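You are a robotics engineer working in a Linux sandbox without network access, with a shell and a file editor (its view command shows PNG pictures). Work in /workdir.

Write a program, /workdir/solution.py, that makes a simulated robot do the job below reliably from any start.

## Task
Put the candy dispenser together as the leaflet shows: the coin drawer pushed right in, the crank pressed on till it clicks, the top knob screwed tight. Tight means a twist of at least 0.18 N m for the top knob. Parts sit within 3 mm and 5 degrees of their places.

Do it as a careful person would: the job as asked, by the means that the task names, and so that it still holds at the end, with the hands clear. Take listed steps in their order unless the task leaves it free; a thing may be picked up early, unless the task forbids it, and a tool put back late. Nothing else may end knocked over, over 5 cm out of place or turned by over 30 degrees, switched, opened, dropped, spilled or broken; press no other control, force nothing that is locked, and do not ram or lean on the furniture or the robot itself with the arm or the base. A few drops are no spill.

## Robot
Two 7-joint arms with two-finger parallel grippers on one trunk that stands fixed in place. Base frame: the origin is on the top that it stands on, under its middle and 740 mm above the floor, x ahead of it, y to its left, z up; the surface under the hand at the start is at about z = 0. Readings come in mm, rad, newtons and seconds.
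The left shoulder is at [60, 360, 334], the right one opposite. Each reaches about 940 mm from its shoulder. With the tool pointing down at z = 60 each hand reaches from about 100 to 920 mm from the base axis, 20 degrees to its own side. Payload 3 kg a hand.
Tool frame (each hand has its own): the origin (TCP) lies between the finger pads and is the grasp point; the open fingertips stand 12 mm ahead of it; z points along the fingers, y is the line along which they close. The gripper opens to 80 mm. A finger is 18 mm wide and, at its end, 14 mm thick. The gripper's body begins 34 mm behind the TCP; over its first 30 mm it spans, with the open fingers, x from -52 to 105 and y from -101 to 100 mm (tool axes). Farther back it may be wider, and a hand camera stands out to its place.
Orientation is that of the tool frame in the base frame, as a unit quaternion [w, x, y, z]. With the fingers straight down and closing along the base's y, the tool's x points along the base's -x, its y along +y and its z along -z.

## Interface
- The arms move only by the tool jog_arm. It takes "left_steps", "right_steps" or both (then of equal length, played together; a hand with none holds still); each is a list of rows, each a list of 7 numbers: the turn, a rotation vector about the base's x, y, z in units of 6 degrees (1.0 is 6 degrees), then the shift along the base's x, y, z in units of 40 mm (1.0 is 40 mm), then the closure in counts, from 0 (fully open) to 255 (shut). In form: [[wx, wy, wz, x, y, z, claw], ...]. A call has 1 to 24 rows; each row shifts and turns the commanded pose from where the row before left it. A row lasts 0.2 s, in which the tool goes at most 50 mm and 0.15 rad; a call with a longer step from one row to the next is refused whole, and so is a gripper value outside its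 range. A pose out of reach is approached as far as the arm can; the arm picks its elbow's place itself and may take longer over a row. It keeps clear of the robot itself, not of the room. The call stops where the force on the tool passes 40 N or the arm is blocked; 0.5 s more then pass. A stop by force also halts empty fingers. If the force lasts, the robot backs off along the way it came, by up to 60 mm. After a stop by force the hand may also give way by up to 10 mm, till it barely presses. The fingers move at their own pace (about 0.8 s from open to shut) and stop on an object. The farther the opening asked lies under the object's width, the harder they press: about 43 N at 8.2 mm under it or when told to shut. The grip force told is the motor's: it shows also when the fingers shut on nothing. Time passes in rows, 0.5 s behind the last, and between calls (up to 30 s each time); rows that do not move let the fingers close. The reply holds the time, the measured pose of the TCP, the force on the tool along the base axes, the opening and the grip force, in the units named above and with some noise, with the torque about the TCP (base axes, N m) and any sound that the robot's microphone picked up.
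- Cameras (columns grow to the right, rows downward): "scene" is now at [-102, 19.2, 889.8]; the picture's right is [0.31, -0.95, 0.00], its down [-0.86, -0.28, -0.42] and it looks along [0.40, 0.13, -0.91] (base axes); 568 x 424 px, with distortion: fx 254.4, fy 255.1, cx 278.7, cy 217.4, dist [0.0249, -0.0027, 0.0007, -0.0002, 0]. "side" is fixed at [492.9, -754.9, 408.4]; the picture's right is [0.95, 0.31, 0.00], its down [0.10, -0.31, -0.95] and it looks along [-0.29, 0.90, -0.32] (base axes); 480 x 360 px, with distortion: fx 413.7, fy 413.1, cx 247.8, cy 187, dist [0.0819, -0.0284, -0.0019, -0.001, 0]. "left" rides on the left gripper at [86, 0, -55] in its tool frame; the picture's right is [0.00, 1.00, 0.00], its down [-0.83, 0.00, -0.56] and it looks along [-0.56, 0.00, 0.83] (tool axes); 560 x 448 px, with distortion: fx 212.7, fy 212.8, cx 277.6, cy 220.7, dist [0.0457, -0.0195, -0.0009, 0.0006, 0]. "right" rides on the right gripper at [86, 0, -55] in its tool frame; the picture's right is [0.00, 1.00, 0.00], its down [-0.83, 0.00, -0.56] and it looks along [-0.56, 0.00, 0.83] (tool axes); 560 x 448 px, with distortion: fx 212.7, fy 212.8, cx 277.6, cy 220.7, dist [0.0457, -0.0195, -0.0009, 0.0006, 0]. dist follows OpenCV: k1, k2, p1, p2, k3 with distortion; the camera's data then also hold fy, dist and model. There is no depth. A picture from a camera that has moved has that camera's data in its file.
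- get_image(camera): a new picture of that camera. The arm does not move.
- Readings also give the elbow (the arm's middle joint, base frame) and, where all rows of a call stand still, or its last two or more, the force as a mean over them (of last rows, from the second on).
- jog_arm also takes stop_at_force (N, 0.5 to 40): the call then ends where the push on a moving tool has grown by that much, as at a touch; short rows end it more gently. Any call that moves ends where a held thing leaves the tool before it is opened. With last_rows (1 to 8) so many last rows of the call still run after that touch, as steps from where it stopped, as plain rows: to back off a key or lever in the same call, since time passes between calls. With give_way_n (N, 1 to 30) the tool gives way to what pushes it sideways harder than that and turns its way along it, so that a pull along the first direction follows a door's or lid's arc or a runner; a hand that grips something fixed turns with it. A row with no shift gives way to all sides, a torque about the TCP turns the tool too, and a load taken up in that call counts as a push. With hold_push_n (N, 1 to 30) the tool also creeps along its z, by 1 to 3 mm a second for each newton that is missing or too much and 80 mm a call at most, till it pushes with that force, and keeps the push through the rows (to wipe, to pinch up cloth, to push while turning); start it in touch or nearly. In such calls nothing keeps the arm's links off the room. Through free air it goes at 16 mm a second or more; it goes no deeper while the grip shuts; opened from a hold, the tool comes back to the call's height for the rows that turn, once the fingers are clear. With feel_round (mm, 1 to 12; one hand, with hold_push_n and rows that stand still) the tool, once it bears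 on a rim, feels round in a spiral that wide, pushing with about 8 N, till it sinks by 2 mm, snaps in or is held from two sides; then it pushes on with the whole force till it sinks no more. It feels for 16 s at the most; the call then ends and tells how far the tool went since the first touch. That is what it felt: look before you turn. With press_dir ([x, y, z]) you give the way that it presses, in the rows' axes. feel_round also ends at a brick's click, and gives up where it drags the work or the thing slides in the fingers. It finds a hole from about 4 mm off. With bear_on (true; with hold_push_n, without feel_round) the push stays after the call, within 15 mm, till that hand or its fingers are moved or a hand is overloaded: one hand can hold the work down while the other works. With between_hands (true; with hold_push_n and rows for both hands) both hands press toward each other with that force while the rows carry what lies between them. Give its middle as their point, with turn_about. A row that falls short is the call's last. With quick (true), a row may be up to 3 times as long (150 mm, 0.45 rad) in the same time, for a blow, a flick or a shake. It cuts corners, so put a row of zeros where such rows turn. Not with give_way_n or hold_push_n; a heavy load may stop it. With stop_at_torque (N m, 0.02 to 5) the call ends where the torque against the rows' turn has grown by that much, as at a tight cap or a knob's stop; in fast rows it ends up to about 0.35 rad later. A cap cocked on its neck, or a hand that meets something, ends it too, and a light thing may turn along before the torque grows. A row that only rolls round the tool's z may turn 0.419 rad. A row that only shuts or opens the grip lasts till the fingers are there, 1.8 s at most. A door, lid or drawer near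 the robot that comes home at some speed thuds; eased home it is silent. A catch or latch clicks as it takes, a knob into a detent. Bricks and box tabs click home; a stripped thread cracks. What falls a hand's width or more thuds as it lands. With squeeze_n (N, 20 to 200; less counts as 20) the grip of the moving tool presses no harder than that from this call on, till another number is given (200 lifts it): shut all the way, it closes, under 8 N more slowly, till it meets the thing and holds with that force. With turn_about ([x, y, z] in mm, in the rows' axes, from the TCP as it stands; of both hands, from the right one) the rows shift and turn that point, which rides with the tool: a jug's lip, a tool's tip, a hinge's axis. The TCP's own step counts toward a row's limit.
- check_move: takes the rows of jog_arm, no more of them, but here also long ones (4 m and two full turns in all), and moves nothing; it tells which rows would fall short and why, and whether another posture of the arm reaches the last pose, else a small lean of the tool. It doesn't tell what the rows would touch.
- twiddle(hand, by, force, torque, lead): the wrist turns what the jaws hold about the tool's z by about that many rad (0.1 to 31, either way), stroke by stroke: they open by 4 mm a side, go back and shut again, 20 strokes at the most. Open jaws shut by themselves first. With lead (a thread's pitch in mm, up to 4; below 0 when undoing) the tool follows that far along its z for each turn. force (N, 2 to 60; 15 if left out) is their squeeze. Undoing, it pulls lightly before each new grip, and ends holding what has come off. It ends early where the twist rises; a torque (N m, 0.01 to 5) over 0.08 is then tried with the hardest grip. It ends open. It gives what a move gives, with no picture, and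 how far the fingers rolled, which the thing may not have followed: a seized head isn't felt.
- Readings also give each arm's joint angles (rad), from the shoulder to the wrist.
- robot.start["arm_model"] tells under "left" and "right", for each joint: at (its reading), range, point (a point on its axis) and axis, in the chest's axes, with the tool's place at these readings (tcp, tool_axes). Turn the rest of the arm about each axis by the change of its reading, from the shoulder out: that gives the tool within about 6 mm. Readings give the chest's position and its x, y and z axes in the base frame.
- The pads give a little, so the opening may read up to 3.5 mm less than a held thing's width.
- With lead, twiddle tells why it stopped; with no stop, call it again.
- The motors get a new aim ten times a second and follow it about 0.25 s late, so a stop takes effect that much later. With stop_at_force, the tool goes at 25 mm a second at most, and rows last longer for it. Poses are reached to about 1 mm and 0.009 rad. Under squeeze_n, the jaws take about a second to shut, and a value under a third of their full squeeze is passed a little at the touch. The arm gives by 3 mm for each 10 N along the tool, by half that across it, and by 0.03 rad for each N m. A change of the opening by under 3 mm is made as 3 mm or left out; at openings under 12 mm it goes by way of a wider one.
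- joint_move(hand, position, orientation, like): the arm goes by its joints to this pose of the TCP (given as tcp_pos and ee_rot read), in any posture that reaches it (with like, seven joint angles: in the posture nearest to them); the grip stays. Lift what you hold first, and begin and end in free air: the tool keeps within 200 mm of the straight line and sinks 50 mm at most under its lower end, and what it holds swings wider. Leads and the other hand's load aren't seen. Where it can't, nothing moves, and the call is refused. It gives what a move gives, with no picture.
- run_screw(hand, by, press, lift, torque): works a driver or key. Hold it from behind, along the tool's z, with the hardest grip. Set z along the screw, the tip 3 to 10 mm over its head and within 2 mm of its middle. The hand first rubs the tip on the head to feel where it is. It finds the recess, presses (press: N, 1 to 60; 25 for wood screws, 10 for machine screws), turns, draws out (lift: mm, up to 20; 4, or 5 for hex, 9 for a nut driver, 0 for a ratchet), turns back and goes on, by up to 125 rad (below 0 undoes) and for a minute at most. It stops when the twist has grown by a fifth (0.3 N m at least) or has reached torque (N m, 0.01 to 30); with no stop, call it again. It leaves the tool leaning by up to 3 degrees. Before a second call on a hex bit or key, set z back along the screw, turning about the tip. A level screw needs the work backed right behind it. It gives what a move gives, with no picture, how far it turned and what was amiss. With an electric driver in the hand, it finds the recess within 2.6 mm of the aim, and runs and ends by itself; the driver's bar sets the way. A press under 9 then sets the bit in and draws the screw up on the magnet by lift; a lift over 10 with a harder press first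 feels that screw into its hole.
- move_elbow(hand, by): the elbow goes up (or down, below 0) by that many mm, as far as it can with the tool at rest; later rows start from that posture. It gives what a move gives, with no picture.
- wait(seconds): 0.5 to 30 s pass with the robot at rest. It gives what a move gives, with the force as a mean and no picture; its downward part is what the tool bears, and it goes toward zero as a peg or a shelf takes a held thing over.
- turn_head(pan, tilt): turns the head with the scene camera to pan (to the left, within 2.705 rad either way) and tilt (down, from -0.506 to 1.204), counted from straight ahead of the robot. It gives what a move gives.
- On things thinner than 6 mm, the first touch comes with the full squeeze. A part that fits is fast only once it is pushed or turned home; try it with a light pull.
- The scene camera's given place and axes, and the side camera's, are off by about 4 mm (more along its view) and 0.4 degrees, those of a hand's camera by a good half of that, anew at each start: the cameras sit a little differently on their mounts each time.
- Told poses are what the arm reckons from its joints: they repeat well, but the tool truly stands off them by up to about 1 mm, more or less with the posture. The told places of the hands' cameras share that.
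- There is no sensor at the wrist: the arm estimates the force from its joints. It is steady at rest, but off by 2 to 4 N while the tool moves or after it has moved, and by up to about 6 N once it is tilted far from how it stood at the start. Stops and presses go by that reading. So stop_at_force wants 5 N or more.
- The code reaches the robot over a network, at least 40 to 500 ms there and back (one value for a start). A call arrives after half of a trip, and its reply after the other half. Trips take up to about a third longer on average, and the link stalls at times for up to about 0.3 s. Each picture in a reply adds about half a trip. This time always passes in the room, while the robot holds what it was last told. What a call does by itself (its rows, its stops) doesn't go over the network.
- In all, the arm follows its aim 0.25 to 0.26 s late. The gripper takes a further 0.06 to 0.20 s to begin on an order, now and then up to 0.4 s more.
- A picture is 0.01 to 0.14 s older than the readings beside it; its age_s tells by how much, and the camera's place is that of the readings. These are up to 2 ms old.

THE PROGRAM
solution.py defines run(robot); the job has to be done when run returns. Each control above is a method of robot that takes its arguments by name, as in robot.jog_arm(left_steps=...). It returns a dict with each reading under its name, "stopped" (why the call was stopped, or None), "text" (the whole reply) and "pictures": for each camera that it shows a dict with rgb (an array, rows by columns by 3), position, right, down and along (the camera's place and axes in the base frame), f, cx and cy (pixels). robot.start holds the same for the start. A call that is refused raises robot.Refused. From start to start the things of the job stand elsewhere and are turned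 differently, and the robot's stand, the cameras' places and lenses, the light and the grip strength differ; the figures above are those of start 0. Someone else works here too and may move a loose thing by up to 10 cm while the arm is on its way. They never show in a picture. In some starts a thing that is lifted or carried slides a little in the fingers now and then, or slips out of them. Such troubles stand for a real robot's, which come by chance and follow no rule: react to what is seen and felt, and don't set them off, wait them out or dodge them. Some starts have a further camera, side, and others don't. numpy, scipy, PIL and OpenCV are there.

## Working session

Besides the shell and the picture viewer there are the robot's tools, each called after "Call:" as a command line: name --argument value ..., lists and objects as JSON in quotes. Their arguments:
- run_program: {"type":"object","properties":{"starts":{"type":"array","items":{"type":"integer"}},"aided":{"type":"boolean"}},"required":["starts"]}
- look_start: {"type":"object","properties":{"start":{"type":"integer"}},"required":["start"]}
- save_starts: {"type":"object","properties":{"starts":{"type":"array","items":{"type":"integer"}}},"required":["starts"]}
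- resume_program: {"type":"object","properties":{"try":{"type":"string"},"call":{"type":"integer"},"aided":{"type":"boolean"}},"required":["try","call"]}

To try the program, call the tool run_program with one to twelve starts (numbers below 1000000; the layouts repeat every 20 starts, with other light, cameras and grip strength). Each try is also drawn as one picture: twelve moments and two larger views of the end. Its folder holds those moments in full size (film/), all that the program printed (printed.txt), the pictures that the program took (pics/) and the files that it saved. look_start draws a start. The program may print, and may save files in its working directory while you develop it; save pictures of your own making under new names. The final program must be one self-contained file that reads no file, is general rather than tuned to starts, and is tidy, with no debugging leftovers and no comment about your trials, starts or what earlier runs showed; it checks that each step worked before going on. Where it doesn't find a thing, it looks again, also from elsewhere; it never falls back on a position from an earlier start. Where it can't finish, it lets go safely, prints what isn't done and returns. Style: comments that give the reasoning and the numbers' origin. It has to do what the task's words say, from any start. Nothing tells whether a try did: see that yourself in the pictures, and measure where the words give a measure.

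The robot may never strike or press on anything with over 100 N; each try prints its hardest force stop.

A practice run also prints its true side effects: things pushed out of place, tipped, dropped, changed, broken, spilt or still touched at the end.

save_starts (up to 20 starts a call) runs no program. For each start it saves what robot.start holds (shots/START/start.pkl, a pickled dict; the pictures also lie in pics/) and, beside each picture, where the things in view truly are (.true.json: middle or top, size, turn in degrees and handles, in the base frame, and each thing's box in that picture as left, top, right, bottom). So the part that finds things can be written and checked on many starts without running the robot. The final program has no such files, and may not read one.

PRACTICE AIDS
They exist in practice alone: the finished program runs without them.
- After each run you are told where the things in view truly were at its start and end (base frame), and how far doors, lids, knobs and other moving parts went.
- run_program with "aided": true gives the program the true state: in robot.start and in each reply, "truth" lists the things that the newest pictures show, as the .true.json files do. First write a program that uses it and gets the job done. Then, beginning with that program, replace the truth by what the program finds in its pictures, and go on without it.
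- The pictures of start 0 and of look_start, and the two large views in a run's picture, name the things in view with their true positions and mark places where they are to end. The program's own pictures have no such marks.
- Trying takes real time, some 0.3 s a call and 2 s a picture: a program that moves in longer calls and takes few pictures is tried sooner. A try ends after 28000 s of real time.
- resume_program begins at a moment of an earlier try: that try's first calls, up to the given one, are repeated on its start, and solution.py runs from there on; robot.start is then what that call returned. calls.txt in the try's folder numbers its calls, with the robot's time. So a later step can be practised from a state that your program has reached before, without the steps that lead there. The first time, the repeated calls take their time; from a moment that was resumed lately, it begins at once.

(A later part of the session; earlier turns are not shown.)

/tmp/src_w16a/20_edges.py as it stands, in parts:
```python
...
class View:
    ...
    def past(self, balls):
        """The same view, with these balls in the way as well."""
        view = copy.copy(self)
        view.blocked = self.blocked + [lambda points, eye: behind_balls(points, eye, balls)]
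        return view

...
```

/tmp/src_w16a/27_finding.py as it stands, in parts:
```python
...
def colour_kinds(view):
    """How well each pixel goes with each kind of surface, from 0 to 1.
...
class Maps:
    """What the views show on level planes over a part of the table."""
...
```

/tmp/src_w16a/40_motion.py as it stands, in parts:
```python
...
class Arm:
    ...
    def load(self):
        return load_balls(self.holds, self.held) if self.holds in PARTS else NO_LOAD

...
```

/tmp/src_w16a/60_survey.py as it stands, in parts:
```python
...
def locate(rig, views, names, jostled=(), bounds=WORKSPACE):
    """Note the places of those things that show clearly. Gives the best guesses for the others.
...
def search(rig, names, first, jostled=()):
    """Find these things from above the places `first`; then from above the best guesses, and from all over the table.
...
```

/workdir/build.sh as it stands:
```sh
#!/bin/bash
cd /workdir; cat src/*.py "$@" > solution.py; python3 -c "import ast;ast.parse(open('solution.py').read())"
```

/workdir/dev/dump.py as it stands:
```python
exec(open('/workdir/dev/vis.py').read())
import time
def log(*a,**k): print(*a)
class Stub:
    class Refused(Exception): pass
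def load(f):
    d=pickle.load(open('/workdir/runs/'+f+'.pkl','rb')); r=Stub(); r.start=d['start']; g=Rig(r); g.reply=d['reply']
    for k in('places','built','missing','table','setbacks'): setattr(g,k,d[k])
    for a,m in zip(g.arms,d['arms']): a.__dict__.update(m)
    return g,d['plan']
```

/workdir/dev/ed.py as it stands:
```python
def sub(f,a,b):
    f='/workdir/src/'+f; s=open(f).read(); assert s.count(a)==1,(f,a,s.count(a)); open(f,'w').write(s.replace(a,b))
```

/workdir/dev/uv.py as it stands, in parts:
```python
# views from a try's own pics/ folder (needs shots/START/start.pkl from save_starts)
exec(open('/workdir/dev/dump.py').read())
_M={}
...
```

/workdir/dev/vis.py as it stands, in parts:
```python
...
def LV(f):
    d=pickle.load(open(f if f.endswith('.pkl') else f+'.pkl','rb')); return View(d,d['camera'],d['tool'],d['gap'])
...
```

```bash
cd /workdir && grep -h "in line\|SETBACK\|STEP" runs/088_start182/log.txt runs/089_start184/log.txt | cut -c1-150; grep -n " v2[2-4] " runs/087_start178/full.txt | cut -c1-200
```

```text
 425/  2 v2 SETBACK it slid in the fingers [d01]
 458/  3 v6 STEP line wheel
 462/  4 v7 in line wheel -8.93 0.97 | true-est [2.  0.7 0. ] yaw -9
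 482/  5 v8 in line wheel -1.03 0.51 | true-est [2.  1.7 0. ] yaw -1
 538/  8 v14 STEP line guard
 541/  9 v15 in line guard 12.06 0.85 | true-est [2.7 1.1 0. ] yaw 12
 553/ 10 v16 in line guard 2.43 0.75 | true-est [1.7 2.1 0. ] yaw 2
 555/ 10 v17 in line guard 0.05 0.77 | true-est [1.7 2.1 0. ] yaw -1
 466/  2 v5 STEP line wheel
 470/  2 v6 in line wheel 24.06 0.95 | true-est [1.5 0.4 0. ] yaw 24
 490/  3 v7 in line wheel 24.03 0.64 | true-est [1.5 0.4 0. ] yaw 24
 493/  3 v8 in line wheel 24.11 0.61 | true-est [1.5 0.4 0. ] yaw 23
 497/  4 v9 in line wheel 16.47 0.66 | true-est [2.5 0.4 0. ] yaw 16
 500/  4 v10 in line wheel 9.22 0.64 | true-est [2.5 0.4 0. ] yaw 9
 504/  4 v11 in line wheel 0.05 0.59 | true-est [1.5 0.4 0. ] yaw -1
 572/  8 v17 STEP line guard
 576/  9 v18 in line guard -20.93 0.85 | true-est [1.1 1.8 0. ] yaw -21
 599/ 10 v19 in line guard -6.69 0.79 | true-est [1.1 0.8 0. ] yaw -6
 602/ 10 v20 in line guard -2.49 0.79 | true-est [1.1 0.8 0. ] yaw -2
 604/ 10 v21 in line guard 0.29 0.78 | true-est [1.1 0.8 0. ] yaw 0
84:531.1 v22 jog_arm left 5 rows d=[ 0.   0.  68.4] claw 135  | pos [360.3, 4.8, 331.4] F [-0.4, 0.2, -2.6] M [0.07, 0.04, -0.02] gap 37.8 | 
85:533.5 v22 joint_move left   | pos [400.4, 4.5, 352.3] F [-0.9, -1.4, -1.6] M [0.19, 0.01, 0.06] gap 37.8 | 
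86:535.0 v22 jog_arm left 1 rows d=[0. 0. 0.] claw 0  | pos [400.2, 4.3, 352.1] F [-0.9, -1.5, -1.5] M [0.19, 0.01, 0.06] gap 80.0 | 
87:538.0 v23 joint_move left   | pos [397.5, 25.9, 331.6] F [-1.2, 0.0, -1.2] M [0.05, -0.08, 0.03] gap 80.0 | 
88:539.9 v23 jog_arm left 3 rows d=[ 0.2  0.1 -0.2] claw 166  | pos [398.2, 25.9, 331.0] F [-1.0, 0.1, -0.8] M [-0.13, -0.05, -0.02] gap 28.3 | 
89:543.8 v23 jog_arm left 16 rows d=[  -0.5    0.1 -168.6] claw 166  | pos [397.6, 26.3, 162.9] F [-1.0, 0.2, 1.5] M [0.05, -0.29, 0.19] gap 28.3 | 
90:546.8 v23 jog_arm left 12 rows d=[  0.1  -0.3 -26.5] claw 166 {'stop_at_force': 8.0} | pos [398.0, 26.0, 137.0] F [-1.4, -0.6, 1.0] M [-0.15, -0.25, 0.0] gap 28.3 | 
91:548.1 v23 jog_arm left 3 rows d=[-0.3 -0.  -0.6] claw 166  | pos [398.2, 26.0, 136.0] F [-1.5, -0.3, 0.9] M [-0.13, -0.25, -0.06] gap 28.3 | 
92:549.3 v23 jog_arm left 3 rows d=[-0.5 -0.   0.4] claw 166  | pos [397.8, 26.0, 136.6] F [-1.5, 0.2, 0.5] M [-0.09, -0.24, 0.12] gap 28.3 | 
93:551.8 v23 jog_arm left 9 rows d=[-3.5  5.  -0. ] claw 166  | pos [393.9, 31.0, 136.5] F [-1.9, -0.3, -0.2] M [0.09, -0.18, 0.0] gap 28.3 | 
94:554.9 v24 jog_arm left 10 rows d=[ 3.8 -5.3  0. ] claw 166  | pos [397.4, 25.0, 136.6] F [-3.6, 1.2, -0.6] M [-0.06, -0.35, -0.03] gap 28.3 | 
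```

```bash
cd /workdir && sed -n '378,396p' runs/085_start195/calls.txt | tr '\n' ';'; echo; for f in runs/*/log.txt; do python3 - $f <<'E'
import sys,re
L=open(sys.argv[1]).read().splitlines()
for i,l in enumerate(L):
    if 'SETBACK it slipped' in l:
        tk=[x for x in L[:i] if ' take ' in x]
        if tk and ' take globe' in tk[-1]:
            print(sys.argv[1].split('/')[1], tk[-1][:5], l[:5], [ (x[:5],re.sub(r'.*(heard.*|true-est.*)',r'\1',x)) for x in L[i-3:i+12] if 'heard' in x or 'find globe' in x][:5])
E
done
```

```text
378 731.5 s jog_arm;379 731.6 s get_image;380 734.0 s jog_arm;381 748.3 s joint_move;382 748.4 s check_move;383 749.1 s jog_arm;384 749.2 s get_image;385 752.2 s joint_move;386 752.3 s check_move;387 753.1 s jog_arm;388 753.1 s get_image;389 757.5 s joint_move;390 760.0 s joint_move;391 761.9 s joint_move;392 761.9 s check_move;393 762.7 s jog_arm;394 765.2 s jog_arm;395 765.3 s get_image;396 767.5 s jog_arm;
047_start155  840/  888/ [(' 888/', 'heard: thud')]
055_start160  612/  627/ [(' 614/', 'true-est [ 2.  -1.   0.5]'), (' 636/', 'true-est [-233.  -523.     3.5] (old)'), (' 641/', 'true-est [ 127.  -526.     3.5] (old)'), (' 646/', 'true-est [22.  11.   3.5] (old)'), (' 651/', 'true-est [4.  2.  3.5] (old)')]
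055_start160  720/  744/ [(' 721/', 'true-est [7.5 0.4 3.5] (old)'), (' 744/', 'heard: thud'), (' 745/', 'heard: thud'), (' 751/', 'true-est [1035.   721.  -733.5]'), (' 759/', 'true-est [1527.   649.  -733.5]')]
055_start162  909/  922/ [(' 922/', 'heard: thud'), (' 924/', 'heard: thud'), (' 930/', 'true-est [ 125.  -458.  -734.5]'), (' 934/', 'true-est [ 485.  -458.  -734.5]')]
084_start178  541/  560/ [(' 560/', 'heard: thud'), (' 596/', 'true-est [1.  2.  5.5]'), (' 671/', 'true-est [ 3.1 -0.5  5.5]')]
084_start182  566/  578/ [(' 567/', 'true-est [3.  3.  0.5]'), (' 586/', 'true-est [3.  2.  0.5]'), (' 646/', 'true-est [4.7 0.8 0.5]')]
084_start184  580/  598/ [(' 598/', 'heard: thud'), (' 607/', 'true-est [-224.  -548.     9.5] (old)'), (' 614/', 'true-est [7.  7.  9.5] (old)'), (' 620/', 'true-est [298.  -20.    9.5] (old)')]
084_start184 1311/ 1327/ [('1327/', 'heard: thud'), ('1332/', 'heard: thud, thud'), ('1338/', 'true-est [ 596.   -98.  -734.5]'), ('1349/', 'true-est [ 896.   -94.  -734.5]'), ('1354/', 'true-est [ 983.   488.  -734.5]')]
```

```bash
cd /workdir && cat src/27_finding.py; python3 - <<'E'
import pickle,numpy as np
for v in list(range(48,54))+[58,59,60,61,62,67,72,77,78,79,80,81]:
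    d=pickle.load(open('/workdir/runs/084_start184/v%03d.pkl'%v,'rb')); print(v,d['arm'],np.round(d['camera'][:3,3]),d['T'].get('globe',{}).get('centre'))
print(d['table'])
E
```

```text
# ---------------------------------------------------------------------------
# Finding things: each has a pattern of colours that is slid over maps of the table
# ---------------------------------------------------------------------------

CELL = 3.0                                       # of the maps
WORKSPACE = np.array([[-60.0, -780.0], [720.0, 780.0]])


def ramp(value, low, high):
    return np.clip((value - low) / (high - low), 0.0, 1.0)


def table_colour(view, logs):
    """The table's own colour throughout the picture: its sheen makes it paler in places."""
    ground = np.stack(np.meshgrid(np.arange(60, 620, 8), np.arange(-560, 561, 8), [0]), -1).reshape(-1, 3)
    pixels = view.pixels(ground)
    samples = view.sample(pixels[view.inside(pixels) & ~view.hidden(ground)][None], logs)[0]
    greenness = samples[:, 1] - samples[:, ::2].mean(1)
    usual = np.median(samples[greenness > 0.6 * np.percentile(greenness, 85)], 0)
    small = cv2.resize(logs, None, fx=1 / 8, fy=1 / 8, interpolation=cv2.INTER_AREA) - usual
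    local = np.zeros_like(small)
    for _ in range(4):
        off = small - local
        like = (np.abs(off[..., ::2] - off[..., 1:2]).max(2) < 0.04) & (np.abs(off[..., 1]) < 0.4)
        weight = np.repeat(like[..., None], 3, 2).astype(np.float32)
        local = cv2.GaussianBlur(weight * small, (0, 0), 5.0) / (cv2.GaussianBlur(weight, (0, 0), 5.0) + 0.03)
    return usual + cv2.resize(local, logs.shape[1::-1])


def colour_kinds(view):
    """How well each pixel goes with each kind of surface, from 0 to 1.

    Light and colour cast differ, so colours are taken against the table's, in logarithms.
    """
    logs = np.log(view.smooth + 4.0)
    logs -= table_colour(view, logs)
    bright, redder, bluer = logs[..., 1], logs[..., 0] - logs[..., 1], logs[..., 2] - logs[..., 1]
    red = ramp(redder, 0.5, 0.9)
    yellow = ramp(redder - bluer, 0.2, 0.45) * (1 - red) * ramp(bright, -0.8, -0.45)
    plain = (1 - red) * (1 - yellow)
    # Shadows darken the table but leave it green; where it is very dark or very bright, hue tells nothing.
    neutral = plain * np.max([ramp(redder + bluer, 0.08, 0.22), ramp(bright, 0.45, 0.7), ramp(-bright, 1.2, 1.6)], 0)
    return dict(red=red, yellow=yellow, table=plain - neutral, black=neutral * ramp(-bright, 0.05, 0.35),
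                grey=neutral * ramp(bright, -0.8, -0.45), white=neutral * ramp(bright, -0.05, 0.25),
                haze=plain * ramp(bright, -0.8, -0.45) * ramp(bluer, 0.005, 0.07))


def hoops(*radii):
    return np.array([radius * level(angle)[:2] for radius in radii
                     for angle in np.linspace(0.0, 2 * math.pi, max(6, round(radius)), endpoint=False)])


def patch(x0, x1, y0, y1):
    return np.array([(x, y) for x in np.arange(x0, x1 + 0.1, CELL) for y in np.arange(y0, y1 + 0.1, CELL)])


def both_sides(points):
    return np.concatenate([points, points * [1.0, -1.0]])


def quarters(kind, z, points):
    """Clues that ask for the kind on every side: the edge of a large thing would satisfy half of a whole hoop."""
    side = 2 * (points[:, 0] > 0) + (points[:, 1] > 0)
    return [(kind, z, points[side == k], True) for k in range(4)]


def spokes(first, half):
    return np.array([radius * level((first + third + side) * DEG)[:2]
                     for third in (0, 120, 240) for side in (-half, 0, half) for radius in (21, 27)])


class Pattern:
    """A way for a thing to lie. `rest` is its pose then, `turns` are the bearings that differ.

    Each clue gives a kind of surface, the height and the points at which it is looked for,
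    and whether it must be there or must not.
    """

    def __init__(self, clues, turns=(0.0,), rest=None):
        self.clues, self.turns, self.rest = clues, np.array(turns) * DEG, pose() if rest is None else rest


ALL_ROUND = range(0, 360, 10)
PATTERNS = {   # the large ones first, since what is found hides what lies behind it
    "base": [Pattern([("red", 120, hoops(24, 38, 48), True), ("red", 120, hoops(70, 88), False)])],
    "leaflet": [Pattern([("white", 0, patch(-204, 204, -91, -82), True),
                         ("table", 0, patch(-204, 204, -111, -102), True),
                         *(("table", 0, patch(side * 228 - 12, side * 228 + 12, -105, -90), True) for side in (-1, 1))],
                        range(0, 360, 3))],
    "dome": [Pattern([("red", 8, hoops(20, 32, 42), True), ("table", 8, hoops(54, 60), True)])],
    "guard": [Pattern([("yellow", 0, hoops(37), True), ("yellow", 0, spokes(60, 9), True),
                       ("yellow", 0, np.concatenate([spokes(0, 28), hoops(47)]), False)], range(0, 120, 8))],
    "wheel": [Pattern([("white", 8, hoops(37), True), ("white", 8, spokes(60, 22), True),
                       ("white", 8, spokes(0, 14), False), ("table", 8, hoops(50), True)], range(0, 120, 8))],
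    "gasket": [Pattern([("black", 8, hoops(44.5), True), ("table", 8, hoops(15, 30), True),
                        ("table", 8, hoops(58), True)])],
    "drawer": [Pattern([("black", 16, patch(-51, 0, -26, 26), True), ("black", 16, patch(8, 23, -4.5, 4.5), True),
                        ("table", 16, both_sides(patch(12, 27, 16, 31)), True),
                        ("table", 16, np.concatenate([both_sides(patch(-51, -9, 37, 40)),
                                                      patch(-65, -62, -27, 27)]), True)],
                       ALL_ROUND)],
    "ring": [Pattern([("grey", 8, hoops(37.6), True), ("table", 8, hoops(8, 16, 25), True),
                      ("table", 8, hoops(50), True)])],
    "globe": [Pattern([*quarters("haze", 50, hoops(38, 46, 54)), ("table", 50, hoops(76, 86), True)])],
    "knob": [Pattern([("grey", 22, hoops(3, 7, 10), True), *quarters("table", 22, hoops(20, 23, 27))])],
    "crank": [Pattern([("grey", 16, patch(6, 9, -19.5, 19.5), True), ("grey", 16, patch(-9, -3, -3, 3), True),
                       ("table", 16, both_sides(patch(-12, -6, 15, 24)), True),
                       ("table", 16, patch(20, 23, -24, 24), True),
                       ("table", 16, both_sides(patch(0, 15, 31, 34)), True),
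                       ("table", 16, patch(-27, -21, -12, 12), True)],
                      ALL_ROUND, pose([-13.0, 0.0, 11.7], turn(11 * DEG * ASIDE))),   # it lies with its hub raised
              Pattern([("grey", 28, patch(-3, 3, -19.5, 19.5), True),
                       ("grey", 28, both_sides(patch(-3, 3, 15, 21)), True),
                       *(("table", 28, patch(side * 15 - 1.5, side * 15 + 1.5, -24, 24), True) for side in (-1, 1)),
                       *(("table", 28, patch(-6, 6, side * 32 - 1.5, side * 32 + 1.5), True) for side in (-1, 1))],
                      range(0, 180, 10), pose(rotation=turn(-90 * DEG * ASIDE)))],    # or stands on its hub
}
# The base once its top is covered by the wheel, and once the dome is on.
STACKED = Pattern([("red", 120, hoops(50, 53), True), ("table", 120, hoops(15, 30, 42), False),
                   ("red", 120, hoops(70, 88), False)])
TOPPED = Pattern([("red", 238, hoops(20, 32, 42), True), ("red", 238, hoops(60, 70), False)])

TURNED_OVER = ("drawer", "wheel", "guard", "dome")   # the flat parts that can come to lie upside down

# The score from which a find is trusted: between the best false and the worst true one in survey pictures.
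CLEAR = dict(base=0.5, leaflet=0.45, dome=0.6, guard=0.45, wheel=0.58, gasket=0.5, drawer=0.55, ring=0.6,
             globe=0.25, knob=0.58, crank=0.58)


def lie_alike(name, first, second, slack=1.0):
    """Whether two poses of a part have the same height and tilt, within so many mm at its rim."""
    return any(np.all(np.abs(first[2] - (second @ twin)[2]) < slack * np.array([0.03, 0.03, 0.03, 1.0]))
               for twin in PARTS[name].twins[:2])


def is_askew(name, frame):
    """Whether a part lies otherwise than any of its patterns has it: tipped over, leaning, or on top of something."""
    return name in PARTS and not any(lie_alike(name, frame, pattern.rest) for pattern in PATTERNS[name])


def is_overturned(name, frame):
    return name in TURNED_OVER and tilt_of(frame) > 150 * DEG


class Maps:
    """What the views show on level planes over a part of the table."""

    def __init__(self, views, bounds=WORKSPACE, corners=None):
        self.views, self.corners = views, corners
        xs, ys = (np.arange(low, high, CELL) for low, high in bounds.T)
        self.cells = np.stack(np.meshgrid(xs, ys, [0.0], indexing="ij"), -1)[:, :, 0]
        self.kinds = [colour_kinds(view) for view in views]
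        self.blocks, self.planes = [], {}

    def hide(self, blocks):
        """From now on, leave out what lies in or behind these blocks."""
        self.blocks += [(*row[:5], row[5] + 6.0, row[6]) for row in blocks]   # their places are not known better

    def plane(self, z):
        """For each view, the cells' pixels and how much it counts there: most where it looks straight down."""
        points = self.cells + z * UP
        sparse = points[1::3, 1::3]

        def share(hidden):
            return cv2.resize(1.0 - hidden.reshape(sparse.shape[:2]).astype(np.float32), points.shape[1::-1])

        if z not in self.planes:
            pixels = [view.pixels(points) for view in self.views]
            self.planes[z] = pixels, [share(view.hidden(sparse.reshape(-1, 3), margin=3.0)) * view.inside(at)
                                      * unit(view.eye - points)[..., 2].astype(np.float32) ** 4
                                      for view, at in zip(self.views, pixels)], 0
        pixels, weights, done = self.planes[z]
        weights = [weight * share(behind_blocks(sparse.reshape(-1, 3), view.eye, self.blocks[done:]))
                   for view, weight in zip(self.views, weights)]
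        self.planes[z] = pixels, weights, len(self.blocks)
        return pixels, weights

    def layer(self, kind, z):
        """The weighted sum of that kind over the views, and the sum of the weights."""
        pixels, weights = self.plane(z)
        if kind == "table" and self.corners is not None:   # no green can be asked for beyond the table's edge
            grounds = (view.eye + (self.cells + z * UP - view.eye) * view.eye[2] / (view.eye[2] - z)
                       for view in self.views)
            weights = [weight * (depth_within(self.corners, ground) > 0.0) for weight, ground in zip(weights, grounds)]
        return (sum(weight * view.sample(at, kinds[kind])
                    for view, kinds, at, weight in zip(self.views, self.kinds, pixels, weights)), sum(weights))

    def find(self, patterns, allowed):
        """The pose at which one of the patterns fits best among the allowed cells; its support is 1 at best."""
        best = Fit(None, 0.0, 0)
        for pattern in patterns:
            layers = {(kind, z): self.layer(kind, z) for kind, z in {clue[:2] for clue in pattern.clues}}
            for angle in pattern.turns:
                score = allowed.astype(np.float32)
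                for kind, z, points, wanted in pattern.clues:
                    offsets = np.round(points @ spin(angle)[:2, :2].T / CELL).astype(int)
                    half = np.abs(offsets).max(0)
                    kernel = np.zeros(2 * half + 1, np.float32)
                    np.add.at(kernel, tuple((offsets + half).T), 1.0 / len(offsets))
                    there, seen = (cv2.filter2D(image, -1, kernel, borderType=cv2.BORDER_CONSTANT)
                                   for image in layers[kind, z])
                    share = (there + 0.02 * (kind == "table")) / (seen + 0.03)   # what is not seen may well be table
                    score *= share if wanted else 1 - share
                cell = np.unravel_index(np.argmax(score), score.shape)
                if score[cell] > best.support:
                    best = Fit(pose(self.cells[cell], spin(angle)) @ pattern.rest, float(score[cell]), 0)
        return best

    def table(self):
        """The corners of the table's top: the hull of the largest green patch."""
        there, seen = self.layer("table", 0)
        green = (there > 0.6 * seen + 0.02).astype(np.uint8)
        green = cv2.morphologyEx(green, cv2.MORPH_OPEN, np.ones((9, 9), np.uint8))
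        _, labels, stats, _ = cv2.connectedComponentsWithStats(green)
        patch_cells = self.cells[labels == 1 + np.argmax(stats[1:, cv2.CC_STAT_AREA])]
        return cv2.convexHull(patch_cells[:, :2].astype(np.float32))[:, 0]


def depth_within(corners, points):
    """How far inside a convex polygon the points are."""
    sides = unit(np.roll(corners, -1, 0) - corners)
    inward = sides[:, ::-1] * [-1.0, 1.0]
    return (points[..., :2] @ inward.T - (corners * inward).sum(1)).min(-1)
48 left [455.   8. 445.] None
49 left [526. 436. 446.] None
50 right [ 298. -119.  447.] None
51 right [101. -92. 277.] None
52 right [  6.   3. 276.] None
53 left [454.   8. 445.] None
58 right [457.   7. 446.] None
59 right [ 380. -470.  447.] None
60 left [378. 471. 445.] None
61 left [378. 151. 445.] None
62 right [ 381. -149.  446.] None
67 right [457.   7. 446.] None
72 left [454.   8. 446.] None
77 left [453.   7. 445.] None
78 right [ 381. -469.  446.] None
79 left [378. 472. 445.] None
80 right [381. 150. 446.] None
81 right [ 381. -150.  446.] None
[[ 702.  447.]
 [ 132.  447.]
 [ -57.  267.]
 [ -60.  264.]
 [ -60. -747.]
 [ 480. -747.]
 [ 537. -714.]
 [ 675. -207.]
 [ 702. -102.]]
```

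```bash
cd /workdir && cat > /tmp/w2.py <<'E'
exec(open('/workdir/dev/dump.py').read())
ims=[]
for n in (53,78):
    v=LV('/workdir/runs/084_start184/v%03d'%n); k=colour_kinds(v)
    ims.append(np.hstack([v.rgb,np.repeat((k['haze']*255).astype(np.uint8)[...,None],3,2)]))
cv2.imwrite('/tmp/m.png',np.vstack(ims)[...,::-1])
E
python3 /tmp/w2.py
```

```text
(no output)
```

View /tmp/m.png

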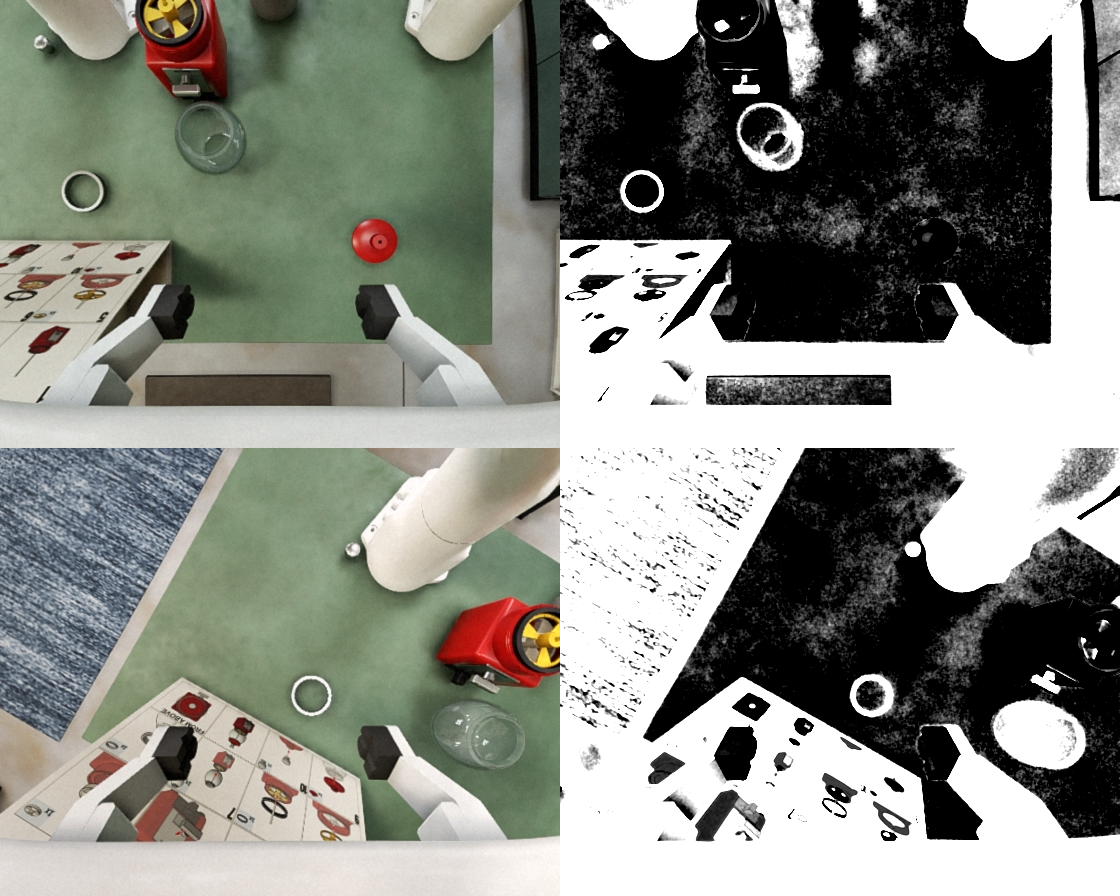

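```bash
cd /workdir && cat > /tmp/w3.py <<'E'
exec(open('/workdir/dev/dump.py').read())
def log(*a,at=None,**k):
    if a[0]=='find' and a[1]==NAME: print('  ',a[1],round(a[2],2),None if at[1] is None else at[1][:2,3],end='')
def test(run,d,name,sets):
    global NAME; NAME=name
    for S in sets:
        g,_=load(run+'/'+d); g.places.pop(name,None)
        vs=[]
        for n in S:
            e=pickle.load(open('/workdir/runs/%s/v%03d.pkl'%(run,n),'rb')); vs.append(LV('/workdir/runs/%s/v%03d'%(run,n)).past(np.column_stack(e['other'])))
        locate(g,vs,[name]); print(S)
test('084_start184','d02','globe',[[48],[48,49],[48,49,50],[53],[58,59,60,61,62],[77,78,79,80,81]])
E
python3 /tmp/w3.py; cat > /tmp/e3.py <<'E'
exec(open('/workdir/dev/ed.py').read())
sub('27_finding.py','''        if kind == "table" and self.corners is not None:   # no green can be asked for beyond the table's edge
''','''        if self.corners is not None:   # the floor beyond the table's edge speaks neither for a pattern nor against it
''')
E
python3 /tmp/e3.py; python3 /tmp/w3.py; grep -n "SETBACK\|find drawer" runs/047_start152/log.txt | cut -c1-120 | head -30
```

```text
   globe 0.24 [528. 435.][48]
   globe 0.09 [ 297. -120.][48, 49]
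   globe 0.58 [  6. -93.][48, 49, 50]
   globe 0.25 [507. 435.][53]
   globe 0.31 [663. 435.][58, 59, 60, 61, 62]
   globe 0.26 [ 306. -108.][77, 78, 79, 80, 81]
   globe 0.09 [ 297. -120.][48]
   globe 0.09 [ 297. -120.][48, 49]
   globe 0.49 [ 15. -93.][48, 49, 50]
   globe 0.09 [ 297. -120.][53]
   globe 0.28 [ 306. -108.][58, 59, 60, 61, 62]
   globe 0.26 [ 306. -108.][77, 78, 79, 80, 81]
8:  21/ 17 v4 find drawer 0.80 | true-est [ 0.8 -0.2  0. ] yaw -3
27: 115/ 60 v7 find drawer 0.75 | true-est [0.8 8.8 0. ] yaw -3
38: 161/ 75 v11 find drawer 0.85 | true-est [ 1.8 -2.2  0. ] yaw -3
43: 200/ 77 v13 find drawer 0.86 | true-est [ 4.  -0.1  0. ] yaw -0
45: 204/ 78 v14 find drawer 0.78 | true-est [1.  1.9 0. ] yaw 1
46: 204/ 78 v14 SETBACK the coin drawer has been moved [d01]
49: 217/ 83 v15 find drawer 0.90 | true-est [-1.   0.9  0. ] yaw 1
51: 231/ 90 v16 find drawer 0.88 | true-est [ 0.  -4.1  0. ] yaw 1
54: 246/ 90 v17 SETBACK it slipped out of the fingers [d02]
56: 255/ 93 v18 find drawer 0.38 | true-est [-2.2 -2.2  0. ] yaw 8
58: 265/ 96 v20 find drawer 0.36 | true-est [0.  1.9 0. ] yaw -2
60: 280/101 v22 find drawer 0.34 | true-est [0.  1.9 0. ] yaw -2
62: 297/106 v24 find drawer 0.33 | true-est [0.  1.9 0. ] yaw -2
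64: 310/111 v26 find drawer 0.31 | true-est [0.  4.9 0. ] yaw -2
66: 325/117 v28 find drawer 0.33 | true-est [0.  1.9 0. ] yaw -2
67: 325/117 v28 SETBACK the coin drawer is not to be found [d03]
69: 352/123 v33 find drawer 0.33 | true-est [0.  1.9 0. ] yaw -2
71: 371/128 v35 find drawer 0.33 | true-est [0.  4.9 0. ] yaw -2
73: 384/133 v37 find drawer 0.32 | true-est [0.  4.9 0. ] yaw -2
75: 400/139 v39 find drawer 0.32 | true-est [0.  1.9 0. ] yaw -2
76: 400/139 v39 SETBACK the coin drawer is not to be found [d04]
78: 408/141 v40 find drawer 0.37 | true-est [-2.2 -2.2  0. ] yaw 8
80: 420/146 v42 find drawer 0.35 | true-est [-2.2  0.8  0. ] yaw 8
82: 433/150 v44 find drawer 0.33 | true-est [0.  1.9 0. ] yaw -2
84: 451/155 v46 find drawer 0.32 | true-est [0.  4.9 0. ] yaw -2
86: 464/160 v48 find drawer 0.31 | true-est [0.  4.9 0. ] yaw -2
88: 479/166 v50 find drawer 0.32 | true-est [0.  1.9 0. ] yaw -2
89: 479/166 v50 SETBACK the coin drawer is not to be found [d05]
91: 486/168 v51 find drawer 0.36 | true-est [5.  3.3 0. ] yaw -12
93: 497/172 v53 find drawer 0.35 | true-est [0.  1.9 0. ] yaw -2
```

```bash
cd /workdir && cat > /tmp/w4.py <<'E'
exec(open('/workdir/dev/dump.py').read())
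import re
R=[]
def log(*a,at=None,**k):
    if a[0]=='find' and a[1]==NAME: R.append((round(a[2],2),None if at[1] is None else np.round(at[1][:2,3]).tolist()))
new=Maps.layer
def old(self,kind,z):
    c=self.corners
    if kind!='table': self.corners=None
    r=new(self,kind,z); self.corners=c; return r
for f in sorted(glob.glob('/workdir/runs/0[4-8]*/log.txt')):
    run=f.split('/')[-2]
    for l in open(f):
        m=re.search(r'v(\d+) SETBACK it slipped.*\[(d\d+)\]',l)
        if not m: continue
        n=int(m.group(1))+1; R.clear()
        try:
            for Maps.layer in (old,new):
                g,_=load(run+'/'+m.group(2)); NAME=sorted(g.missing)[0]; g.places.pop(NAME,None)
                e=pickle.load(open('/workdir/runs/%s/v%03d.pkl'%(run,n),'rb')); v=LV('/workdir/runs/%s/v%03d'%(run,n)).past(np.column_stack(e['other']))
                locate(g,[v],[NAME])
            print(run,NAME,R,e['T'].get(NAME,{}).get('centre'),'' if R[0]==R[1] else '<<<',flush=True)
        except Exception as x: print(run,'err',x)
E
python3 /tmp/w4.py | awk '/<<<|err/{print} {n++} END{print n}'
```

```text
047_start152 drawer [(0.85, [252.0, 615.0]), (0.85, [255.0, 615.0])] [248.0, 623.0, 11.0] <<<
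055_start160 globe [(0.17, [513.0, 732.0]), (0.08, [258.0, 198.0])] None <<<
055_start160 globe [(0.1, [693.0, 135.0]), (0.02, [165.0, 441.0])] [1728.0, 856.0, -681.0] <<<
055_start162 globe [(0.21, [507.0, 732.0]), (0.03, [501.0, 36.0])] [632.0, 274.0, -682.0] <<<
076_start148 globe [(0.11, [663.0, 723.0]), (0.04, [498.0, 60.0])] [-1007.0, -483.0, -679.0] <<<
084_start184 globe [(0.24, [528.0, 435.0]), (0.09, [297.0, -120.0])] None <<<
084_start184 globe [(0.2, [444.0, 435.0]), (0.04, [504.0, -264.0])] [1040.0, 337.0, -682.0] <<<
30
```

```bash
cd /workdir && cp -r src /tmp/src_w17a
./build.sh dev/log.py
```

```text
(no output)
```

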